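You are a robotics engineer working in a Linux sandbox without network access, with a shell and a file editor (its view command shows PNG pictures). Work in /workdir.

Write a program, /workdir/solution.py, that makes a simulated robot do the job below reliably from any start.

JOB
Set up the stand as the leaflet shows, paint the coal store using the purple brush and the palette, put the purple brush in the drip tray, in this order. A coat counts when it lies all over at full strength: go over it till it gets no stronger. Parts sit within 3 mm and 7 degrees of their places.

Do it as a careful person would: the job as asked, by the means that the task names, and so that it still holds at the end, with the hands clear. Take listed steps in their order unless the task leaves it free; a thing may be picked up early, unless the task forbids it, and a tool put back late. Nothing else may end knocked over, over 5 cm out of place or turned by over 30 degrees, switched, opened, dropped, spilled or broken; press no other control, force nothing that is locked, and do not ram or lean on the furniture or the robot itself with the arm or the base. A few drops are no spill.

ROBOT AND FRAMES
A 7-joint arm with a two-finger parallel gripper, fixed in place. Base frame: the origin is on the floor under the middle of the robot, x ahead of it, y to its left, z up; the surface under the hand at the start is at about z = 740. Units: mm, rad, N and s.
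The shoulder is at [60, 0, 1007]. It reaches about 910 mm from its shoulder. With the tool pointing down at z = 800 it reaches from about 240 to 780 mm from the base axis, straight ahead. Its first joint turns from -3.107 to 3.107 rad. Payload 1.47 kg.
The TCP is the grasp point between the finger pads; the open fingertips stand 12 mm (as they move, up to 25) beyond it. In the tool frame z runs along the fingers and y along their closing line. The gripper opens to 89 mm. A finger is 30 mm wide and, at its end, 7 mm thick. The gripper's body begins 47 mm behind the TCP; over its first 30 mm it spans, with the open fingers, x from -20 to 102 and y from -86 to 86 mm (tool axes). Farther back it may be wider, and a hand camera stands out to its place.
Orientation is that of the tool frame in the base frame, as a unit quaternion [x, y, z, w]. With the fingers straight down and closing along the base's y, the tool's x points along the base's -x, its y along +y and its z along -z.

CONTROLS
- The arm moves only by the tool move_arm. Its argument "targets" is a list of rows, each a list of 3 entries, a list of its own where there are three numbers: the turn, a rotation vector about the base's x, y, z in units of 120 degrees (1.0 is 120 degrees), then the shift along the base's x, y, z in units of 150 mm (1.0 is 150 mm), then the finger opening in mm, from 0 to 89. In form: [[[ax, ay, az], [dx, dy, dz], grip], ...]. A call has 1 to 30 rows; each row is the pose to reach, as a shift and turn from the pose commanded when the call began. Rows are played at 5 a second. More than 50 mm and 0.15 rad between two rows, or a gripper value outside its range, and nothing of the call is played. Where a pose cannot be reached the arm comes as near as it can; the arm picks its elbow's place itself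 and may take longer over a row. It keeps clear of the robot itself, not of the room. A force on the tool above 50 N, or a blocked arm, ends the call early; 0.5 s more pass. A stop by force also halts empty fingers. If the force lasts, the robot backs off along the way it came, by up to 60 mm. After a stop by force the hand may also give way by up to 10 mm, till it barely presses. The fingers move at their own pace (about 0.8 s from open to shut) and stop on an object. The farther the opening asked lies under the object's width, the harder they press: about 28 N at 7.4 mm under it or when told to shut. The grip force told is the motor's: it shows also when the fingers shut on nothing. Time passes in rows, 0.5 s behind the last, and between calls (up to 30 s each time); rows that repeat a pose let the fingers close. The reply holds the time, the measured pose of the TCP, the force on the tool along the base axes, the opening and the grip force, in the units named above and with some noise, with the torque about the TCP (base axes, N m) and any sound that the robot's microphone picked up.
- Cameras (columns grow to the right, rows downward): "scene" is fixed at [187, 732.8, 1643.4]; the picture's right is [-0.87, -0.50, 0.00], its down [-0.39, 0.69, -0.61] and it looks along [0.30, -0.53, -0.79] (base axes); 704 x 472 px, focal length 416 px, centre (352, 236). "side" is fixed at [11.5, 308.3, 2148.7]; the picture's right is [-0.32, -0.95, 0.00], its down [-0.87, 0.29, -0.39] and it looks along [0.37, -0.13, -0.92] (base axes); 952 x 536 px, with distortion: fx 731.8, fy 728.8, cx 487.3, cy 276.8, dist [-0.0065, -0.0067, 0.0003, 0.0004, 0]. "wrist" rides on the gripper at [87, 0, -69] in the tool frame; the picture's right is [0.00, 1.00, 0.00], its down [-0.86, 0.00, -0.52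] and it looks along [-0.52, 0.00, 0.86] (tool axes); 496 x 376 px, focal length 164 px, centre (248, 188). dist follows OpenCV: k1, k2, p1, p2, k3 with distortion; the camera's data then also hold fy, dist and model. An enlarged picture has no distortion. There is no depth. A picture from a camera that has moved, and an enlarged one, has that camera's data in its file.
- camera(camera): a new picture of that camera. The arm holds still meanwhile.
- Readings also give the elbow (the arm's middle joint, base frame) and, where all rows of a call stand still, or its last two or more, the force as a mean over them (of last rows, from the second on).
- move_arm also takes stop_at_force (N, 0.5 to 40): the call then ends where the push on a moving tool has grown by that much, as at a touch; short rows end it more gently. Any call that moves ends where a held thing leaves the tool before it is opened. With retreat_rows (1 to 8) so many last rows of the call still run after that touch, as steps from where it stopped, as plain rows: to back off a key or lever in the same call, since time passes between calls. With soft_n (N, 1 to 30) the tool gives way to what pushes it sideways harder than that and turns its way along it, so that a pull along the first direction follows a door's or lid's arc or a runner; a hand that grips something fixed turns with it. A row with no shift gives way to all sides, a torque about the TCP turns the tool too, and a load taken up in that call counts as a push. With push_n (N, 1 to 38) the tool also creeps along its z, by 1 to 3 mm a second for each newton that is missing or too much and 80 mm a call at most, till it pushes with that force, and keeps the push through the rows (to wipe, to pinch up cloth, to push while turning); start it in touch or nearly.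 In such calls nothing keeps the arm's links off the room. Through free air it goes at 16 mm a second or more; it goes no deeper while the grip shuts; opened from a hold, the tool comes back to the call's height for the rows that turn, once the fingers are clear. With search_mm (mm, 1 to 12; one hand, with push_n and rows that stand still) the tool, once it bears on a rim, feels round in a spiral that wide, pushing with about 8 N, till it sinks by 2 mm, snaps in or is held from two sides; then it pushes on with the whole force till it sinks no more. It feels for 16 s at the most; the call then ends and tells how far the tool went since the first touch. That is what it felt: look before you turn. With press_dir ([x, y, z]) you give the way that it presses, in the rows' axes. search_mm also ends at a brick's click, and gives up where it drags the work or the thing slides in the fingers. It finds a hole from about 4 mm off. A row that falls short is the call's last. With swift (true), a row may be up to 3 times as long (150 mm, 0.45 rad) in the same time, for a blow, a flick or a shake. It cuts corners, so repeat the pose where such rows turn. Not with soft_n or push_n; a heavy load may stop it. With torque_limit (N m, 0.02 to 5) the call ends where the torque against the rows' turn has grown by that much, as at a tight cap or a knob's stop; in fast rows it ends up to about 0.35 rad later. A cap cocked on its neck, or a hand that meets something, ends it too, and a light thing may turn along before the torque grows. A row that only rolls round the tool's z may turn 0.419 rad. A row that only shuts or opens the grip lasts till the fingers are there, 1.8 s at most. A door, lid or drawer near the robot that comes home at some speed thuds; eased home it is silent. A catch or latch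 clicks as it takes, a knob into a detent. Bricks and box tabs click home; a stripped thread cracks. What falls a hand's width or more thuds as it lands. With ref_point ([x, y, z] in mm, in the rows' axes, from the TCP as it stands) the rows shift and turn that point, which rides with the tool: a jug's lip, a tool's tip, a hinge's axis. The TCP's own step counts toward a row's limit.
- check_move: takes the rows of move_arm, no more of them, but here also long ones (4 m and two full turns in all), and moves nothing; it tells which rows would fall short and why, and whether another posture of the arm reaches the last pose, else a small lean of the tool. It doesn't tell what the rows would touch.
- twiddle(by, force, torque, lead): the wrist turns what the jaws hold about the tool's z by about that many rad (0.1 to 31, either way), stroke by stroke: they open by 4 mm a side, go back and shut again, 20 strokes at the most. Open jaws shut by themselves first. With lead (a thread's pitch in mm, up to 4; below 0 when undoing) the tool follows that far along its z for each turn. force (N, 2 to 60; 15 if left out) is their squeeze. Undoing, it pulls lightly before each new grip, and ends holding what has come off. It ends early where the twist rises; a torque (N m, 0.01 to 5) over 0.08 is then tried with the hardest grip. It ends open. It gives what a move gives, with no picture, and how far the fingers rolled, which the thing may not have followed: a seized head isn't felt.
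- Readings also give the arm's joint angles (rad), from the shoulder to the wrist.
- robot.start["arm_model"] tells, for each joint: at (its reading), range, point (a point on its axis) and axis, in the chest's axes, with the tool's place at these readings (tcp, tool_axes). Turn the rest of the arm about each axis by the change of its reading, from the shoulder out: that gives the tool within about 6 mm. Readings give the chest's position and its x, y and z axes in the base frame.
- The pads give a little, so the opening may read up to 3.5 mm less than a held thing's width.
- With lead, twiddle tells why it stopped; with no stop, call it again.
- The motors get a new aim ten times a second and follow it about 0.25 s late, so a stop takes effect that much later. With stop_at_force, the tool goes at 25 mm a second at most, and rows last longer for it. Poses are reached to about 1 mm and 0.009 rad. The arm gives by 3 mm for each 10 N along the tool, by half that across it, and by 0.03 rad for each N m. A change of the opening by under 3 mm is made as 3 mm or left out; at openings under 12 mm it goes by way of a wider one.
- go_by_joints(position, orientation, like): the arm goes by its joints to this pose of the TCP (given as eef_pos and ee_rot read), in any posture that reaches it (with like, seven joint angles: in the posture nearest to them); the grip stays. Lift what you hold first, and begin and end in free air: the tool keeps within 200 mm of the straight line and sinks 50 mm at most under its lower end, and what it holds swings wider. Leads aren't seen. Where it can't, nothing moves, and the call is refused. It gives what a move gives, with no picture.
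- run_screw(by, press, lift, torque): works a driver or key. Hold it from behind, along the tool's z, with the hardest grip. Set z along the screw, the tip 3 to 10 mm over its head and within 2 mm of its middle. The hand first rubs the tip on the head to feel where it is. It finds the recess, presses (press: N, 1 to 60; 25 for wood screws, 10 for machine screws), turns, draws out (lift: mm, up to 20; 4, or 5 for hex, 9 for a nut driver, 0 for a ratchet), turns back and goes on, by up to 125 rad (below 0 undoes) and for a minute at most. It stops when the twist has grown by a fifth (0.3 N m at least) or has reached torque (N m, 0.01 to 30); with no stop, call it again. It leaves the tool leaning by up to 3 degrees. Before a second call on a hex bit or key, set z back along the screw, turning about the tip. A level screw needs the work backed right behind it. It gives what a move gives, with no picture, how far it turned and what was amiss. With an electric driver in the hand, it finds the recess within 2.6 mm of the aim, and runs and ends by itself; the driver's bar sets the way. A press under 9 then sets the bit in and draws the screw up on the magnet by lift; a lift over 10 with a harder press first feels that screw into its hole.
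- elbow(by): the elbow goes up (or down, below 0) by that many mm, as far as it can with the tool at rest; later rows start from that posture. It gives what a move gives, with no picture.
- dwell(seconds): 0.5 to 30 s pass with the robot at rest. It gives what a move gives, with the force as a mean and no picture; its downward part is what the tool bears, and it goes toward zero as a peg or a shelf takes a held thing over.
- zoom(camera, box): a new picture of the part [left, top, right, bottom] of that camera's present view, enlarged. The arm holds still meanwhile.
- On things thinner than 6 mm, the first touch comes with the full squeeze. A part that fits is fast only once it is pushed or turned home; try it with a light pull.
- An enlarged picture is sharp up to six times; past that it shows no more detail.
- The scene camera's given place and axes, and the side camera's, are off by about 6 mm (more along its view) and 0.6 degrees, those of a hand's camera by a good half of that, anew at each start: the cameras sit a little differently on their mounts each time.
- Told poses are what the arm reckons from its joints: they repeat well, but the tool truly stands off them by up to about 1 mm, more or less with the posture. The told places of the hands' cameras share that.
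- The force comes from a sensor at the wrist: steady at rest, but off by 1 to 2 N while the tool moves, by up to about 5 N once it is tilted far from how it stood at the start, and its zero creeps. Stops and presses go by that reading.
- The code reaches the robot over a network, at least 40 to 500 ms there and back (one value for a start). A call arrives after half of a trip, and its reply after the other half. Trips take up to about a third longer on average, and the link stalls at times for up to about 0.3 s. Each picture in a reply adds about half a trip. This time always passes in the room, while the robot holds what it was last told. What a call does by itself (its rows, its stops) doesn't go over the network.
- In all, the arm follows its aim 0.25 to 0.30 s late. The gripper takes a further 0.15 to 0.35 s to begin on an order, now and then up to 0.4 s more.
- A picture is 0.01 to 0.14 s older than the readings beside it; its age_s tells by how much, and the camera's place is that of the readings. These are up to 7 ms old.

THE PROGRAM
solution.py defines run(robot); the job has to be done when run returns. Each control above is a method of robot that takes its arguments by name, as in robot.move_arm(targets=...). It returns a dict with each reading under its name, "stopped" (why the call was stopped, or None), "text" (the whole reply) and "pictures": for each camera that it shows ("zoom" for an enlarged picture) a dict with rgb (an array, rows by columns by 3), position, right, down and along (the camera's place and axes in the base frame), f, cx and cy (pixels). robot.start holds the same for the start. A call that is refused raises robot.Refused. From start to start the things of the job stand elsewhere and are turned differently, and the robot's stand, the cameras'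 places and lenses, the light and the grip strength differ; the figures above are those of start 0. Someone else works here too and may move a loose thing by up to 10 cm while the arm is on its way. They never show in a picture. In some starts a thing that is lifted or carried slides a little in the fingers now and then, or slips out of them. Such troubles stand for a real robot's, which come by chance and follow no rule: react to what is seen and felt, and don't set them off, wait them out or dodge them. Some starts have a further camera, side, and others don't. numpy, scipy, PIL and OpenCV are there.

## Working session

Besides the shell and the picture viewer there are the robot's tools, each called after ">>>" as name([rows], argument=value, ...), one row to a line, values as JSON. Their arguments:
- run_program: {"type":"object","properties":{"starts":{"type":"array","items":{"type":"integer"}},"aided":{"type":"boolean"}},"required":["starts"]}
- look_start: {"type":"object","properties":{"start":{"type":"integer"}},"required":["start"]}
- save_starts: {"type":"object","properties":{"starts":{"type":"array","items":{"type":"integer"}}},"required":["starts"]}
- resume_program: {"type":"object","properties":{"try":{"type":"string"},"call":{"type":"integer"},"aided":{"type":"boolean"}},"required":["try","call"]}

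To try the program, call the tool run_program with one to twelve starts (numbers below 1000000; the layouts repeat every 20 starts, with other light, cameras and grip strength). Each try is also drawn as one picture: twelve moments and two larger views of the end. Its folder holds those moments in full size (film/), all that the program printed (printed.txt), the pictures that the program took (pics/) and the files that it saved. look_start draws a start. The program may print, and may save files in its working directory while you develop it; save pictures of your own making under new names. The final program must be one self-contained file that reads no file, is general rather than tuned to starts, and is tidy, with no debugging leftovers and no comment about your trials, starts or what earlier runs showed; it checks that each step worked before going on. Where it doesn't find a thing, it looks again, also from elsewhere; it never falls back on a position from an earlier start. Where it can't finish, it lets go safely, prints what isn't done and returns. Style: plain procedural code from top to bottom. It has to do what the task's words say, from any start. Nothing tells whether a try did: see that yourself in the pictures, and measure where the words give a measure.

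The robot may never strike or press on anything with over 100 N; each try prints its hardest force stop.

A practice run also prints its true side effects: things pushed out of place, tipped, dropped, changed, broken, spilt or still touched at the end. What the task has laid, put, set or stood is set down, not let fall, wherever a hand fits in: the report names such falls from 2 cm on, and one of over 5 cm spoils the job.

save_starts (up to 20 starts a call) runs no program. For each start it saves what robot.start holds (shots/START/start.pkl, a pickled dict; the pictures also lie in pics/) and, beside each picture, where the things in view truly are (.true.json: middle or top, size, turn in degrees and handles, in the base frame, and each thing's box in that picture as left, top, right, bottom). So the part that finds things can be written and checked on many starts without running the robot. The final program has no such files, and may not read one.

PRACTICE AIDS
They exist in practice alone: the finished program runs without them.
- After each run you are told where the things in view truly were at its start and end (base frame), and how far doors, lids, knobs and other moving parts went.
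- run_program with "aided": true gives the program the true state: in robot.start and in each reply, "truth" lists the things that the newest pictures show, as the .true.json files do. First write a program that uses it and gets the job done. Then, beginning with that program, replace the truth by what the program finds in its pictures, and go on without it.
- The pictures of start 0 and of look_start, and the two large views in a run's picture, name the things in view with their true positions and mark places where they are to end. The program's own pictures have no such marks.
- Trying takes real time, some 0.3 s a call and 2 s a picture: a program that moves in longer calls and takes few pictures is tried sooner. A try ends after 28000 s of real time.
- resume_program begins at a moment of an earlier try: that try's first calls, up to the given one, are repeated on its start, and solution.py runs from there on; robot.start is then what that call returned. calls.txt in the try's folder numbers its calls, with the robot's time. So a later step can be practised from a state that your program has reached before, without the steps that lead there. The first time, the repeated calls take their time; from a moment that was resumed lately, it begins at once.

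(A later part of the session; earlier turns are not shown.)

```bash
cd /workdir && ls && wc -l dev/p*.py dev/hook.py && cat build.sh && cat dev/p1_base.py
```

```text
build.sh
dev
dev_bak1
dev_bak2
dev_bak3
dev_bak4
lg.sh
mont.py
pics
resume.txt
runs
shots
solution.py
start0
sv
tmp_m.png
tmp_map.png
  425 dev/p1_base.py
  104 dev/p2_stand.py
  307 dev/p3_parts.py
  145 dev/p4_room.py
  406 dev/p5_hands.py
  156 dev/p6_paint.py
  105 dev/p7_run.py
   85 dev/hook.py
 1733 total
cd /workdir; cat dev/p1_base.py dev/p2_stand.py dev/p3_parts.py dev/p4_room.py dev/p5_hands.py $(ls dev/p6_*.py 2>/dev/null) ${1:-dev/p7_run.py} dev/hook.py > solution.py; python3 -c "import ast;ast.parse(open('/workdir/solution.py').read())"
"""Set up the painting stand, paint the coal store's taped gable, lay the brush in the drip tray.

Poses are 4x4 matrices; lengths are in mm and angles in degrees (joint angles in rad).
The stand's frame has its origin on the table under the stand's middle, with x to the
right and y to the back as the leaflet draws it.
"""
from functools import lru_cache
from itertools import combinations, product
from types import SimpleNamespace

import cv2
import numpy as np
from scipy.optimize import least_squares
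from scipy.spatial import ConvexHull
from scipy.spatial.transform import Rotation

S = SimpleNamespace()  # what is known about the robot and the room


class Trouble(Exception):
    """A step did not work."""


# ---------------------------------------------------------------- geometry

inv = np.linalg.inv
norm = np.linalg.norm


def pose(x=0, y=0, z=0, rx=0, ry=0, rz=0):
    """A shift and a turn, the turn given as a rotation vector."""
    T = np.eye(4)
    T[:3, :3] = Rotation.from_rotvec([rx, ry, rz], degrees=True).as_matrix()
    T[:3, 3] = x, y, z
    return T


def apply(T, points):
    return np.asarray(points, float) @ np.swapaxes(T[..., :3, :3], -1, -2) + T[..., None, :3, 3] \
        if T.ndim > 2 else np.asarray(points, float) @ T[:3, :3].T + T[:3, 3]


def turn_of(T):
    return Rotation.from_matrix(T[..., :3, :3]).as_rotvec(degrees=True)


def bearing(v):
    return np.degrees(np.arctan2(v[1], v[0]))


def raised(T, dz):
    return pose(z=dz) @ T


def hand(heading, tilt=0):
    """Fingers down, the camera's side towards heading, then leaning that way by tilt."""
    return pose(rz=heading) @ pose(ry=-tilt) @ pose(rx=180)


def ring(r, z, x=0, y=0, n=48):
    a = np.arange(n) * 2 * np.pi / n
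    return np.c_[x + r * np.cos(a), y + r * np.sin(a), np.full(n, z)]


def oblong(w, d, z, x=0, y=0):
    return np.array([[x + i * w / 2, y + j * d / 2, z] for i, j in ((-1, -1), (1, -1), (1, 1), (-1, 1))])


def block(w, d, z0, z1, x=0, y=0):
    return np.vstack([oblong(w, d, z0, x, y), oblong(w, d, z1, x, y)])


def bevelled(w, d, z0, z1, below, above):
    return np.vstack([oblong(w - 2 * below, d - 2 * below, z0), block(w, d, z0 + below, z1 - above),
                      oblong(w - 2 * above, d - 2 * above, z1)])


def turned(*profile, n=48):
    return np.vstack([ring(r, z, n=n) for r, z in profile])


def make_shape(solids, marks=(), step=2.5):
    """Convex solids, with closed lines marked on their tops, as points along their edges.

    An edge row holds: point, direction, the two faces' normals, 0 smooth / 1 sharp / 2 mark.
    """
    planes, edges = [], []
    for corners in solids:
        hull = ConvexHull(corners)
        planes.append(np.unique(hull.equations.round(4), axis=0))
        for i, others in enumerate(hull.neighbors):
            for k, j in enumerate(others):
                n1, n2 = hull.equations[[i, j], :3]
                if i < j and n1 @ n2 < 0.9999:
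                    edges.append((*corners[np.delete(hull.simplices[i], k)], n1, n2, n1 @ n2 < 0.78))
    for line in marks:
        edges += [(a, b, (0, 0, 1), (0, 0, 1), 2) for a, b in zip(line, np.roll(line, -1, 0))]
    rows = []
    for a, b, n1, n2, kind in edges:
        n = max(1, round(norm(b - a) / step))
        rows += [np.r_[a + (b - a) * (i + 0.5) / n, (b - a) / norm(b - a), n1, n2, kind] for i in range(n)]
    return SimpleNamespace(solids=solids, corners=np.vstack(solids), planes=planes, edges=np.array(rows))


def thin_walled(shape, wall):
    """A round shape that is open at the top: its rim shows the outer edge on the far side, the inner on the near side."""
    radius, _, height = shape.corners.max(0)
    rim, k = shape.edges[:, 2] == height, 1 - wall / radius
    shape.edges[rim, 12] = 0
    shape.edges = np.vstack([shape.edges, shape.edges[rim] * [k, k, 1, 1, 1, 1, -1, -1, 1, -1, -1, 1, 1]])
    return shape


# ---------------------------------------------------------------- the things' shapes

TABLE_Z = 740
STAND_TOP = 22
STAND = make_shape(
    [block(304, 156, 0, STAND_TOP)],
    [ring(r, STAND_TOP, x, y, n) for r, x, y, n in (
        (17.4, -90, 50, 32), (17.4, -30, 50, 32), (17.4, 30, 50, 32), (17.4, 90, 50, 32),
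        (13.4, -126, -10, 28), (13.4, -126, -56, 28), (22.4, -62, -32, 40), (17.3, 0, -44, 32),
        (4.7, 130, 8, 16), (4.7, 130, -48, 16))]
    + [oblong(21.2, 33.2, STAND_TOP, -134, 50), oblong(43.1, 53.1, STAND_TOP, 62, -32)], step=4)
POT = make_shape([turned((15.7, 0), (17, 1.3), (17, 45.5), (13, 54)), turned((13, 54), (13, 69), (12, 70))])
CUP = thin_walled(make_shape([turned((12.3, 0), (14.8, 26))]), 0.9)
BEAKER = make_shape([turned((20.7, 0), (22, 1.3), (22, 48))], [ring(19, 48)])
SPONGE = make_shape([bevelled(20, 32, 0, 30, 1.5, 1.5)])
HANDLE = make_shape([turned((15.5, 0), (17, 1.5), (17, 45), (16, 48)), bevelled(12, 12, 48, 57, 0, 1.5)], step=1.5)
PALETTE = make_shape([bevelled(42, 52, 0, 16, 1.3, 0)], [ring(12.9, 18)])
CRADLE = make_shape([block(53.6, 68, 0, 14)], [oblong(47.2, 61.4, 14), oblong(13, 13, 10)])
STORE = make_shape([block(46.2, 60, 0, 7), block(43.4, 59, 7, 49.3), np.vstack([oblong(49.5, 60, 49.3), oblong(0.2, 60, 67.3)])])
TAPE = np.linspace([-10, -30, 5], [10, -30, 5], 9)  # points on the store's tape
GABLE = np.vstack([TAPE, [[-22, -30, 47], [22, -30, 47], [0, -31, 66]]])
TRAY = make_shape([block(180, 50, 0, 4), *[block(180, 4, 4, 12, y=y) for y in (-23, 23)], *[block(4, 50, 4, 12, x) for x in (-88, 88)]])
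TRAY.edges = make_shape([block(180, 50, 10, 12)], step=4).edges  # only its rim's outside shows clearly
SHEET = pose(z=5, rx=60)
LEAFLET = make_shape([apply(SHEET, block(420, 297, -3, 0, y=148.5))],
                     [apply(SHEET, oblong(w, d, 0, x, y)) for w, d, x, y in ((402, 131, 0, 72.5), (201, 131, 0, 72.5), (83, 42.5, 151, 63.7))], step=6)
BRUSH = make_shape([turned((3.2, 0), (4.2, 1.3), (4.4, 30), (4.9, 70), (4.25, 112.2), n=32), turned((4.25, 112.2), (3.4, 136), n=32),
                    turned((3.3, 136), (3.45, 139), (2.3, 145), (0.4, 150), n=16)], step=2.5)


# ---------------------------------------------------------------- the arm

def read(reply):
    S.reply = reply
    S.tool = pose(*reply["eef_pos"], *Rotation.from_quat(reply["ee_rot"]).as_rotvec(degrees=True))
    S.joints = np.array(reply["joint angles"])
    S.width = reply["width"]
    return reply


def learn_arm(start):
    model = start["arm_model"]
    axes, origin = np.array(start["chest axes"]).T, np.array(start["chest position"])
    S.axes = np.array(model["axis"]) @ axes.T
    S.axes /= norm(S.axes, axis=1, keepdims=True)
    S.pivots = np.array(model["point"]) @ axes.T + origin
    S.rest_joints, S.limits = np.array(model["at"]), np.array(model["range"])
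    turn = Rotation.from_matrix(axes @ np.array(model["tool_axes"]).T).as_rotvec(degrees=True)
    S.rest_tool = pose(*axes @ model["tcp"] + origin, *turn)


def forward(q):
    """Tool poses, joint axes and joint places for rows of joint angles."""
    T = np.tile(np.eye(4), (len(q), 1, 1))
    axes, pivots = [], []
    for j in range(7):
        axes.append(T[:, :3, :3] @ S.axes[j])
        pivots.append(T[:, :3, :3] @ S.pivots[j] + T[:, :3, 3])
        T[:, :3, :3] = T[:, :3, :3] @ Rotation.from_rotvec(np.outer(q[:, j] - S.rest_joints[j], S.axes[j])).as_matrix()
        T[:, :3, 3] = pivots[-1] - T[:, :3, :3] @ S.pivots[j]
    return T @ S.rest_tool, np.stack(axes, 1), np.stack(pivots, 1)


def inverse(goals, near=None):
    """Elbow-up joint angles for tool poses, and whether each is reached with room to spare."""
    goals = np.reshape(goals, (-1, 4, 4))
    if near is None:
        q = np.tile([0, 0.2, 0, 2.1, 0, 0.85, 0], (len(goals), 1))
        q[:, 0] = bearing_from_shoulder(goals[:, :3, 3].T) * np.pi / 180
        D = inv(forward(q)[0]) @ goals
        q[:, 6] = np.arctan2(D[:, 1, 0] - D[:, 0, 1], D[:, 0, 0] + D[:, 1, 1])
    else:
        q = np.broadcast_to(near, (len(goals), 7))
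    low, high = np.maximum(S.limits[:, 0] + 0.2, [-3, -3, -3, 0.5, -2.4, 0.12, -3]), S.limits[:, 1] - [.1, .1, .1, .08, .65, .1, .2]
    for i in range(24):
        T, axes, pivots = forward(q)
        error = np.c_[(goals - T)[:, :3, 3] / 300, np.radians(turn_of(goals @ inv(T)))]
        J = np.concatenate([np.cross(axes, T[:, None, :3, 3] - pivots) / 300, axes], 2)
        wish = -q * [0, 0, 0.4, 0, 0.03, 0, 0] * (i < 18)
        rest = error - np.einsum("nj,njk->nk", wish, J)
        step = wish + (J @ np.linalg.solve(J.swapaxes(1, 2) @ J + 1e-3 * np.eye(6), rest[..., None]))[..., 0]
        q = np.clip(q + step / np.maximum(1, abs(step).max(1, keepdims=True) / 0.4), low, high)
    return q, norm(error, axis=1) < 0.003


def bearing_from_shoulder(p):
    return bearing([p[0] - S.pivots[0, 0], p[1] - S.pivots[0, 1]])


def play(rows, **options):
    """Play rows of (turn, shift) with the present finger opening."""
    targets = [[(np.asarray(turn) / 120).tolist(), (np.asarray(shift) / 150).tolist(), float(S.grip)]
               for turn, shift in rows]
    stopped = read(S.robot.move_arm(targets=targets, **options))["stopped"]
    if S.held is not None and "left the tool" in (stopped or ""):
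        name, S.held = S.held.name, None
        raise Trouble(f"the {name} slipped out of the fingers")
    return stopped


def move(goal, step=30, **options):
    """Go straight to a pose; return why the move was stopped, if it was."""
    shift, turn = (goal - S.tool)[:3, 3], turn_of(goal @ inv(S.tool))
    if norm(turn) < 0.5:
        turn = 0 * turn
    n = int(np.clip(np.ceil(max(norm(shift) / step, norm(turn) / 6)), 1, 29))
    return play([(turn * min(i, n) / n, shift * min(i, n) / n) for i in range(1, n + 2)], **options)


def fingers(opening):
    S.grip = np.clip(opening, 0, 89)
    play([(np.zeros(3), np.zeros(3))] * 3)


def swing(goal, q):
    """Go to a pose by the joints."""
    try:
        stopped = read(S.robot.go_by_joints(position=goal[:3, 3].tolist(), like=q.tolist(),
                                            orientation=Rotation.from_matrix(goal[:3, :3]).as_quat().tolist()))["stopped"]
    except S.robot.Refused as refusal:
        raise Trouble(f"the arm cannot go there ({refusal})")
    read(S.robot.dwell(seconds=0.5))
    if stopped:
        raise Trouble(stopped)


def tip_reach(opening):
    """How far the fingertips stand beyond the TCP: the fingers swing on 55 mm links."""
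    return np.sqrt(55 ** 2 - (opening / 2 - 9) ** 2) - 30


def gripper_solids(opening):
    """The fingers and the gripper's body in the tool's frame."""
    profile = (15.5, 0, 0), (15.5, 7, 0), (6, 14, -8), (15.5, 32, -64), (15.5, 0, -64)
    return [np.array([[end * x, side * (opening / 2 + y), tip_reach(opening) + z] for x, y, z in profile for end in (-1, 1)])
            for side in (-1, 1)] + [block(42, max(100, opening + 84), -150, -46)]


# ---------------------------------------------------------------- pictures

NOMINAL_CAMERA = pose(86.6, 0, -69.3) @ pose(ry=-31.08) @ pose(rz=90)


def picture(raw, mount=None):
    """A picture with its camera's pose; mount is given for the camera on the hand."""
    frame = np.eye(4)
    frame[:3] = np.c_[raw["right"], raw["down"], raw["along"], raw["position"]]
    pic = SimpleNamespace(rgb=raw["rgb"], f=raw["f"], centre=np.array([raw["cx"], raw["cy"]]) - 0.5,
                          frame=frame, blockers=[])
    if mount is not None:
        pic.tool = frame @ inv(NOMINAL_CAMERA)
        pic.tool[:3, 3] = S.tool[:3, 3]
        pic.frame = pic.tool @ mount
        pic.blockers = [ConvexHull(apply(pic.tool, solid)).equations for solid in gripper_solids(S.width)]
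    return pic


def zoom(u, v, times):
    w, h = 248 / times, 188 / times
    u, v = float(np.clip(u, w, 496 - w)), float(np.clip(v, h, 376 - h))
    return picture(S.robot.zoom(camera="wrist", box=[u - w, v - h, u + w, v + h])["pictures"]["zoom"], S.mount)


def photo(points, margin=10):
    """The largest picture from the hand, up to 2.5 pixels a mm, that shows these points with a margin around them."""
    local = apply(inv(S.tool @ S.mount), np.reshape(points, (-1, 3)))
    local = np.vstack([local + [margin, margin, 0], local - [margin, margin, 0]])
    uv = np.clip(164 * local[:, :2] / np.maximum(local[:, 2:], 10) + [248, 188], 0, [496, 376])
    times = np.clip(min(*[496, 376] / (np.ptp(uv, axis=0) + 1), 2.5 * local[:, 2].mean() / 164), 1, 6)
    return zoom(*(uv.min(0) + uv.max(0)) / 2, times)


def project(pic, points):
    local = (points - pic.frame[:3, 3]) @ pic.frame[:3, :3]
    return pic.f * local[..., :2] / np.maximum(local[..., 2:], 1e-3) + pic.centre


def sample(image, uv):
    uv = np.clip(uv, -9, 9999).astype(np.float32)
    return cv2.remap(image, uv[..., 0], uv[..., 1], cv2.INTER_LINEAR)


def in_view(pic, uv, border=3):
    return ((uv > border) & (uv < np.array(pic.rgb.shape[1::-1]) - 1 - border)).all(-1)


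def hidden(points, eye, solids, grow):
    """Which points have one of the convex solids, grown by so much, between them and the eye."""
    result = np.zeros(len(points), bool)
    for planes in solids:
        a = points @ planes[:, :3].T + planes[:, 3] - grow
        b = eye @ planes[:, :3].T + planes[:, 3] - grow
        t = a / (a - b + 1e-9)
        enter, leave = np.where(a > 0, np.where(b > 0, 9, t), 0), np.where((a <= 0) & (b > 0), t, 1)
        result |= enter.max(1) < leave.min(1)
    return result


def placed_planes(shape, T):
    return [planes @ inv(T) for planes in shape.planes]


def seen_edges(shape, T, pic, blockers=()):
    """The edge points that a picture should show, their pixels and the edges' normals there."""
    eye = apply(inv(T), pic.frame[:3, 3])
    E = shape.edges
    faces = [((eye - E[:, :3]) * E[:, k:k + 3]).sum(1) > 0 for k in (6, 9)]
    E = E[np.where(E[:, 12] > 0, faces[0] | faces[1], faces[0] != faces[1])]
    E = E[(E[:, 12] == 2) | ~hidden(E[:, :3], eye, shape.planes, -0.15)]
    points = apply(T, E[:, :3])
    uv = project(pic, points)
    along = project(pic, apply(T, E[:, :3] + E[:, 3:6])) - uv
    keep = in_view(pic, uv) & ~hidden(points, pic.frame[:3, 3], [*pic.blockers, *blockers], 1.0)
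    along = along[keep] / (norm(along[keep], axis=1, keepdims=True) + 1e-9)
    return points[keep], uv[keep], along[:, ::-1] * [-1, 1]


def edge_field(rgb, blur):
    """Edge direction (as the doubled angle), of length near 1 on a clear edge and 0 elsewhere."""
    image = cv2.GaussianBlur(rgb.astype(np.float32), (0, 0), 0.8)
    gx, gy = cv2.Scharr(image, -1, 1, 0) / 32, cv2.Scharr(image, -1, 0, 1) / 32
    xx, yy, xy = (gx * gx).sum(2), (gy * gy).sum(2), (gx * gy).sum(2)
    field = np.dstack([xx - yy, 2 * xy]) / (xx + yy + 12)[..., None]
    return cv2.GaussianBlur(field, (0, 0), blur) if blur else field


def doubled(normals):
    return np.c_[normals[:, 0] ** 2 - normals[:, 1] ** 2, 2 * normals[:, 0] * normals[:, 1]]


def edge_offsets(pic, uv, normals, reach):
    """How far along each normal the strongest edge lies, in pixels, and a weight for it."""
    steps = np.arange(-reach - 1, reach + 1.1, 0.5)
    line = uv[:, None] + steps[:, None] * normals[:, None]
    light = cv2.GaussianBlur((pic.rgb.astype(np.float32) / 255) ** 2.2, (0, 0), 0.7)
    profile = sum(sample(light, line + k * normals[:, None, ::-1] * [1, -1]) for k in (-1.5, 0, 1.5)) / 3
    slope = norm(profile[:, 2:] - profile[:, :-2], axis=2) * 116 / (profile.mean((1, 2))[:, None] + 0.003) ** 0.55
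    k, i = slope[:, 1:-1].argmax(1) + 1, np.arange(len(uv))
    a, b, c = slope[i, k - 1], slope[i, k], slope[i, k + 1]
    offsets = steps[k + 1] + np.clip(0.25 * (a - c) / np.minimum(a - 2 * b + c, -1e-6), -0.25, 0.25)
    return offsets, np.clip((b - 1.5) / 4, 0, 1) * (b >= a) * (b >= c) * in_view(pic, uv, reach + 2)


def fit(shape, T, pics, spread, about=None, blockers=(), search=True):
    """Lay a shape's edges on the pictures' edges.

    The pose may change by about spread (three shifts, three turns) in the frame about.
    Returns the pose and the share of the edges that are really there.
    """
    about = T if about is None else about
    basis = np.diag(spread)[np.flatnonzero(spread)].astype(float)
    local = inv(about) @ T

    def posed(x):
        return about @ pose(*x @ basis) @ local

    def views(x):
        for pic in pics:
            points, uv, normals = seen_edges(shape, posed(x), pic, blockers)
            if len(points) > 5:
                nudges = [posed(x + 0.01 * e) @ inv(posed(x)) for e in np.eye(len(x))]
                yield pic, uv, normals, np.stack([(project(pic, apply(N, points)) - uv) / 0.01 for N in nudges])

    x = np.zeros(len(basis))
    if search:
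        rng = np.random.default_rng(0)
        tries = rng.uniform(-1, 1, (3000, len(x)))
        data = [(edge_field(pic.rgb, 1.5), uv[::k], doubled(normals[::k]), J[:, ::k])
                for pic, uv, normals, J in views(x) for k in [len(uv) // 130 + 1]]
        for jitter in (0.1, 0.04, 0.015, 0):
            score = sum(np.einsum("tnk,nk->t", sample(field, uv + np.tensordot(tries, J, 1)), directions)
                        for field, uv, directions, J in data) / max(1, sum(len(d[1]) for d in data))
            best = tries[np.argsort(0.015 * (tries ** 2).sum(1) - score)[:25]]
            tries = np.vstack([best, np.repeat(best, 30, 0) + rng.normal(0, jitter, (750, len(x)))])
        x = best[0]
    for reach in (4, 3, 2, 2):
        data = [(*edge_offsets(pic, uv, normals, reach), np.einsum("dnk,nk->nd", J, normals))
                for pic, uv, normals, J in views(x)]
        if not data:
            return T, 0.0
        offsets, weights, J = map(np.concatenate, zip(*data))
        dx = np.zeros(len(x))
        for _ in range(5):
            w = weights / (1 + ((offsets - J @ dx) / (0.3 * reach)) ** 2)
            dx = np.linalg.solve(J.T * w @ J + 6 * np.eye(len(x)), J.T * w @ offsets - 6 * x)
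        x = x + dx
    return posed(x), float(np.mean(weights * (abs(offsets - J @ dx) < 1.2)))


def plan_view(pic, frame, xs, ys, z):
    """A picture as seen from straight above at height z of a frame, and where it is valid."""
    if not hasattr(pic, "clear"):
        pic.clear = np.zeros(pic.rgb.shape[:2], np.uint8)
        pic.clear[3:-3, 3:-3] = 1
        if pic.blockers:
            v, u = np.mgrid[:pic.rgb.shape[0]:4, :pic.rgb.shape[1]:4]
            rays = np.c_[(np.c_[u.ravel(), v.ravel()] - pic.centre) / pic.f, np.ones(u.size)]
            free = ~hidden(apply(pic.frame, 400 * rays), pic.frame[:3, 3], pic.blockers, 3)
            pic.clear &= cv2.resize(free.reshape(u.shape).astype(np.uint8), pic.clear.shape[::-1])
    grid = (inv(pic.frame) @ frame @ pose(xs[0], ys[0], z))[:3, [0, 1, 3]] * [xs[1] - xs[0], ys[1] - ys[0], 1]
    lens = np.array([[pic.f, 0, pic.centre[0]], [0, pic.f, pic.centre[1]], [0, 0, 1]])
    image, clear = (cv2.warpPerspective(a, lens @ grid, (len(xs), len(ys)), flags=cv2.INTER_LINEAR | cv2.WARP_INVERSE_MAP)
                    for a in (pic.rgb, pic.clear))
    ahead = np.add.outer(grid[2, 1] * np.arange(len(ys)), grid[2, 0] * np.arange(len(xs))) > -grid[2, 2]
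    return image, (cv2.erode(clear, np.ones((5, 5))) > 0) & ahead


def log_colour(rgb):
    """Brightness, redness and blueness, as logarithms."""
    r, g, b = np.moveaxis(np.log(np.asarray(rgb, np.float32) + 4), -1, 0)
    return np.stack([(r + g + b) / 3, r - g, b - g], -1)
```

```bash
cd /workdir && cat dev/p2_stand.py
```

```text
# ---------------------------------------------------------------- finding the stand

def overhead(target, height, sideways=0, tilts=(10, 20, 30, 40, 0)):
    """A reachable pose and posture with the hand's camera over a point, or as near as it gets."""
    heading = bearing_from_shoulder(target)
    out = pose(rz=heading)[:3, 0]
    goals = []
    for back, tilt in product((0, -40, 40, -80, 80, 130, 180, 240, 300), tilts):
        T = pose(rz=heading) @ pose(ry=-tilt) @ hand(sideways)
        T[:3, 3] = target + [0, 0, height] - back * out - (T @ NOMINAL_CAMERA)[:3, 3]
        goals.append(T)
    q, ok = inverse(goals)
    if not ok.any():
        raise Trouble("no pose to look from")
    return goals[ok.argmax()], q[ok.argmax()]


def stand_guesses(pics):
    """Places where something of the stand's colour and size lies, the likeliest first."""
    xs = np.arange(-1000, 1000, 5.0)
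    guesses = []
    for pic in pics:
        image, valid = plan_view(pic, pose(z=TABLE_Z), xs, xs, STAND_TOP)
        colour = log_colour(image)
        colour -= np.median(colour[valid], axis=0)
        wood = (valid & (colour[..., 2] < -0.16) & (colour[..., 1] > -0.03) & (colour[..., 0] > -0.3)).astype(np.float32)
        for yaw in range(0, 180, 5):
            kernel = np.zeros((81, 81), np.float32)
            for w, d, value in ((350, 200, -1.0), (304, 156, 1.0)):
                cv2.fillConvexPoly(kernel, np.int32(apply(pose(rz=yaw), oblong(w, d, 0))[:, :2] / 5 + 40.5), value)
            _, score, _, (i, j) = cv2.minMaxLoc(cv2.filter2D(wood, -1, kernel) / (kernel > 0).sum())
            guesses.append((score, xs[i], xs[j], yaw))
    distinct = []
    for score, x, y, yaw in sorted(guesses, reverse=True):
        if score > 0.25 and all(norm(T[:2, 3] - [x, y]) > 80 for T in distinct):
            distinct.append(pose(x, y, TABLE_Z, rz=yaw))
    return distinct[:3]


def find_stand():
    pics = [picture(raw, S.mount if name == "wrist" else None) for name, raw in S.robot.start["pictures"].items()]
    for heading in (None, 0, 50, -50, 100, -100):
        if heading is not None:
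            swing(*overhead(apply(pose(rz=heading), [550, 0, TABLE_Z]), 460))
            pics = [zoom(248, 188, 1)]
        for guess in stand_guesses(pics):
            swing(*overhead(guess[:3, 3], 420))
            pic = photo(apply(guess, STAND.solids[0]), 70)
            guess = min(stand_guesses([pic]) or [guess], key=lambda T: norm((T - guess)[:3, 3]))
            fits = [fit(STAND, guess @ pose(rz=yaw), [pic], (18, 18, 4, 0, 0, 7)) for yaw in (0, 180)]
            S.stand, share = max(fits, key=lambda found: found[1])
            note("stand", [round(f[1], 2) for f in fits], S.stand[:3, 3], bearing(S.stand[:, 0]))
            if share > 0.6:
                return
    raise Trouble("the stand was not found")


def calibrate():
    """Find how the camera really sits on the hand, from views of the stand all round."""
    pics, poses = [], []
    for sideways, tilt, x in ((-140, 10, 0), (-70, -20, 60), (0, 25, 0), (70, -20, -60), (140, 10, 0)):
        goal, q = overhead(apply(S.stand, [x, -70, 0]), 330, sideways, (tilt, tilt + 10, tilt + 20, tilt + 30))
        swing(goal, q)
        pic = photo(apply(S.stand, STAND.solids[0]), 15)
        T, share = fit(STAND, S.stand, [pic], (12, 12, 6, 0, 0, 2))
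        note("calibration view", share, T[:3, 3])
        if share > 0.5:
            pics.append(pic)
            poses.append(T)
    if len(pics) < 3:
        raise Trouble("the stand cannot be seen well enough")
    for reach in (3, 2):
        marks = []
        for pic, T in zip(pics, poses):
            points, uv, normals = seen_edges(STAND, T, pic)
            offsets, weights = edge_offsets(pic, uv, normals, reach)
            marks.append((apply(inv(T), points), uv + offsets[:, None] * normals, normals * weights[:, None]))

        def misfit(x):
            stand = S.stand @ pose(*x[6:9], rz=x[9])
            rows = [[(stand[2, 3] - TABLE_Z) * 2]]
            for pic, (points, uv, normals) in zip(pics, marks):
                pic.frame = pic.tool @ S.mount @ pose(*x[:6])
                rows.append(((project(pic, apply(stand, points)) - uv) * normals).sum(1))
            return np.concatenate(rows)

        x = least_squares(misfit, np.zeros(10), loss="soft_l1", f_scale=0.4).x
        note("calibration", x, np.median(abs(misfit(x))))
        misfit(x)
        S.mount, S.stand = S.mount @ pose(*x[:6]), S.stand @ pose(*x[6:9], rz=x[9])
        poses = [S.stand] * len(pics)
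    note("mount", S.mount[:3, 3], turn_of(inv(NOMINAL_CAMERA) @ S.mount), "stand", S.stand[:3, 3], bearing(S.stand[:, 0]))
    return pics


def survey(spots):
    """Pictures of the table from high over several spots of the stand's frame."""
    pics = []
    for x, y in spots:
        swing(*overhead(apply(S.stand, [x, y, 0]), 420))
        pics += [zoom(u, v, 2.1) for u in (140, 356) for v in (60, 200)]
    return pics
```

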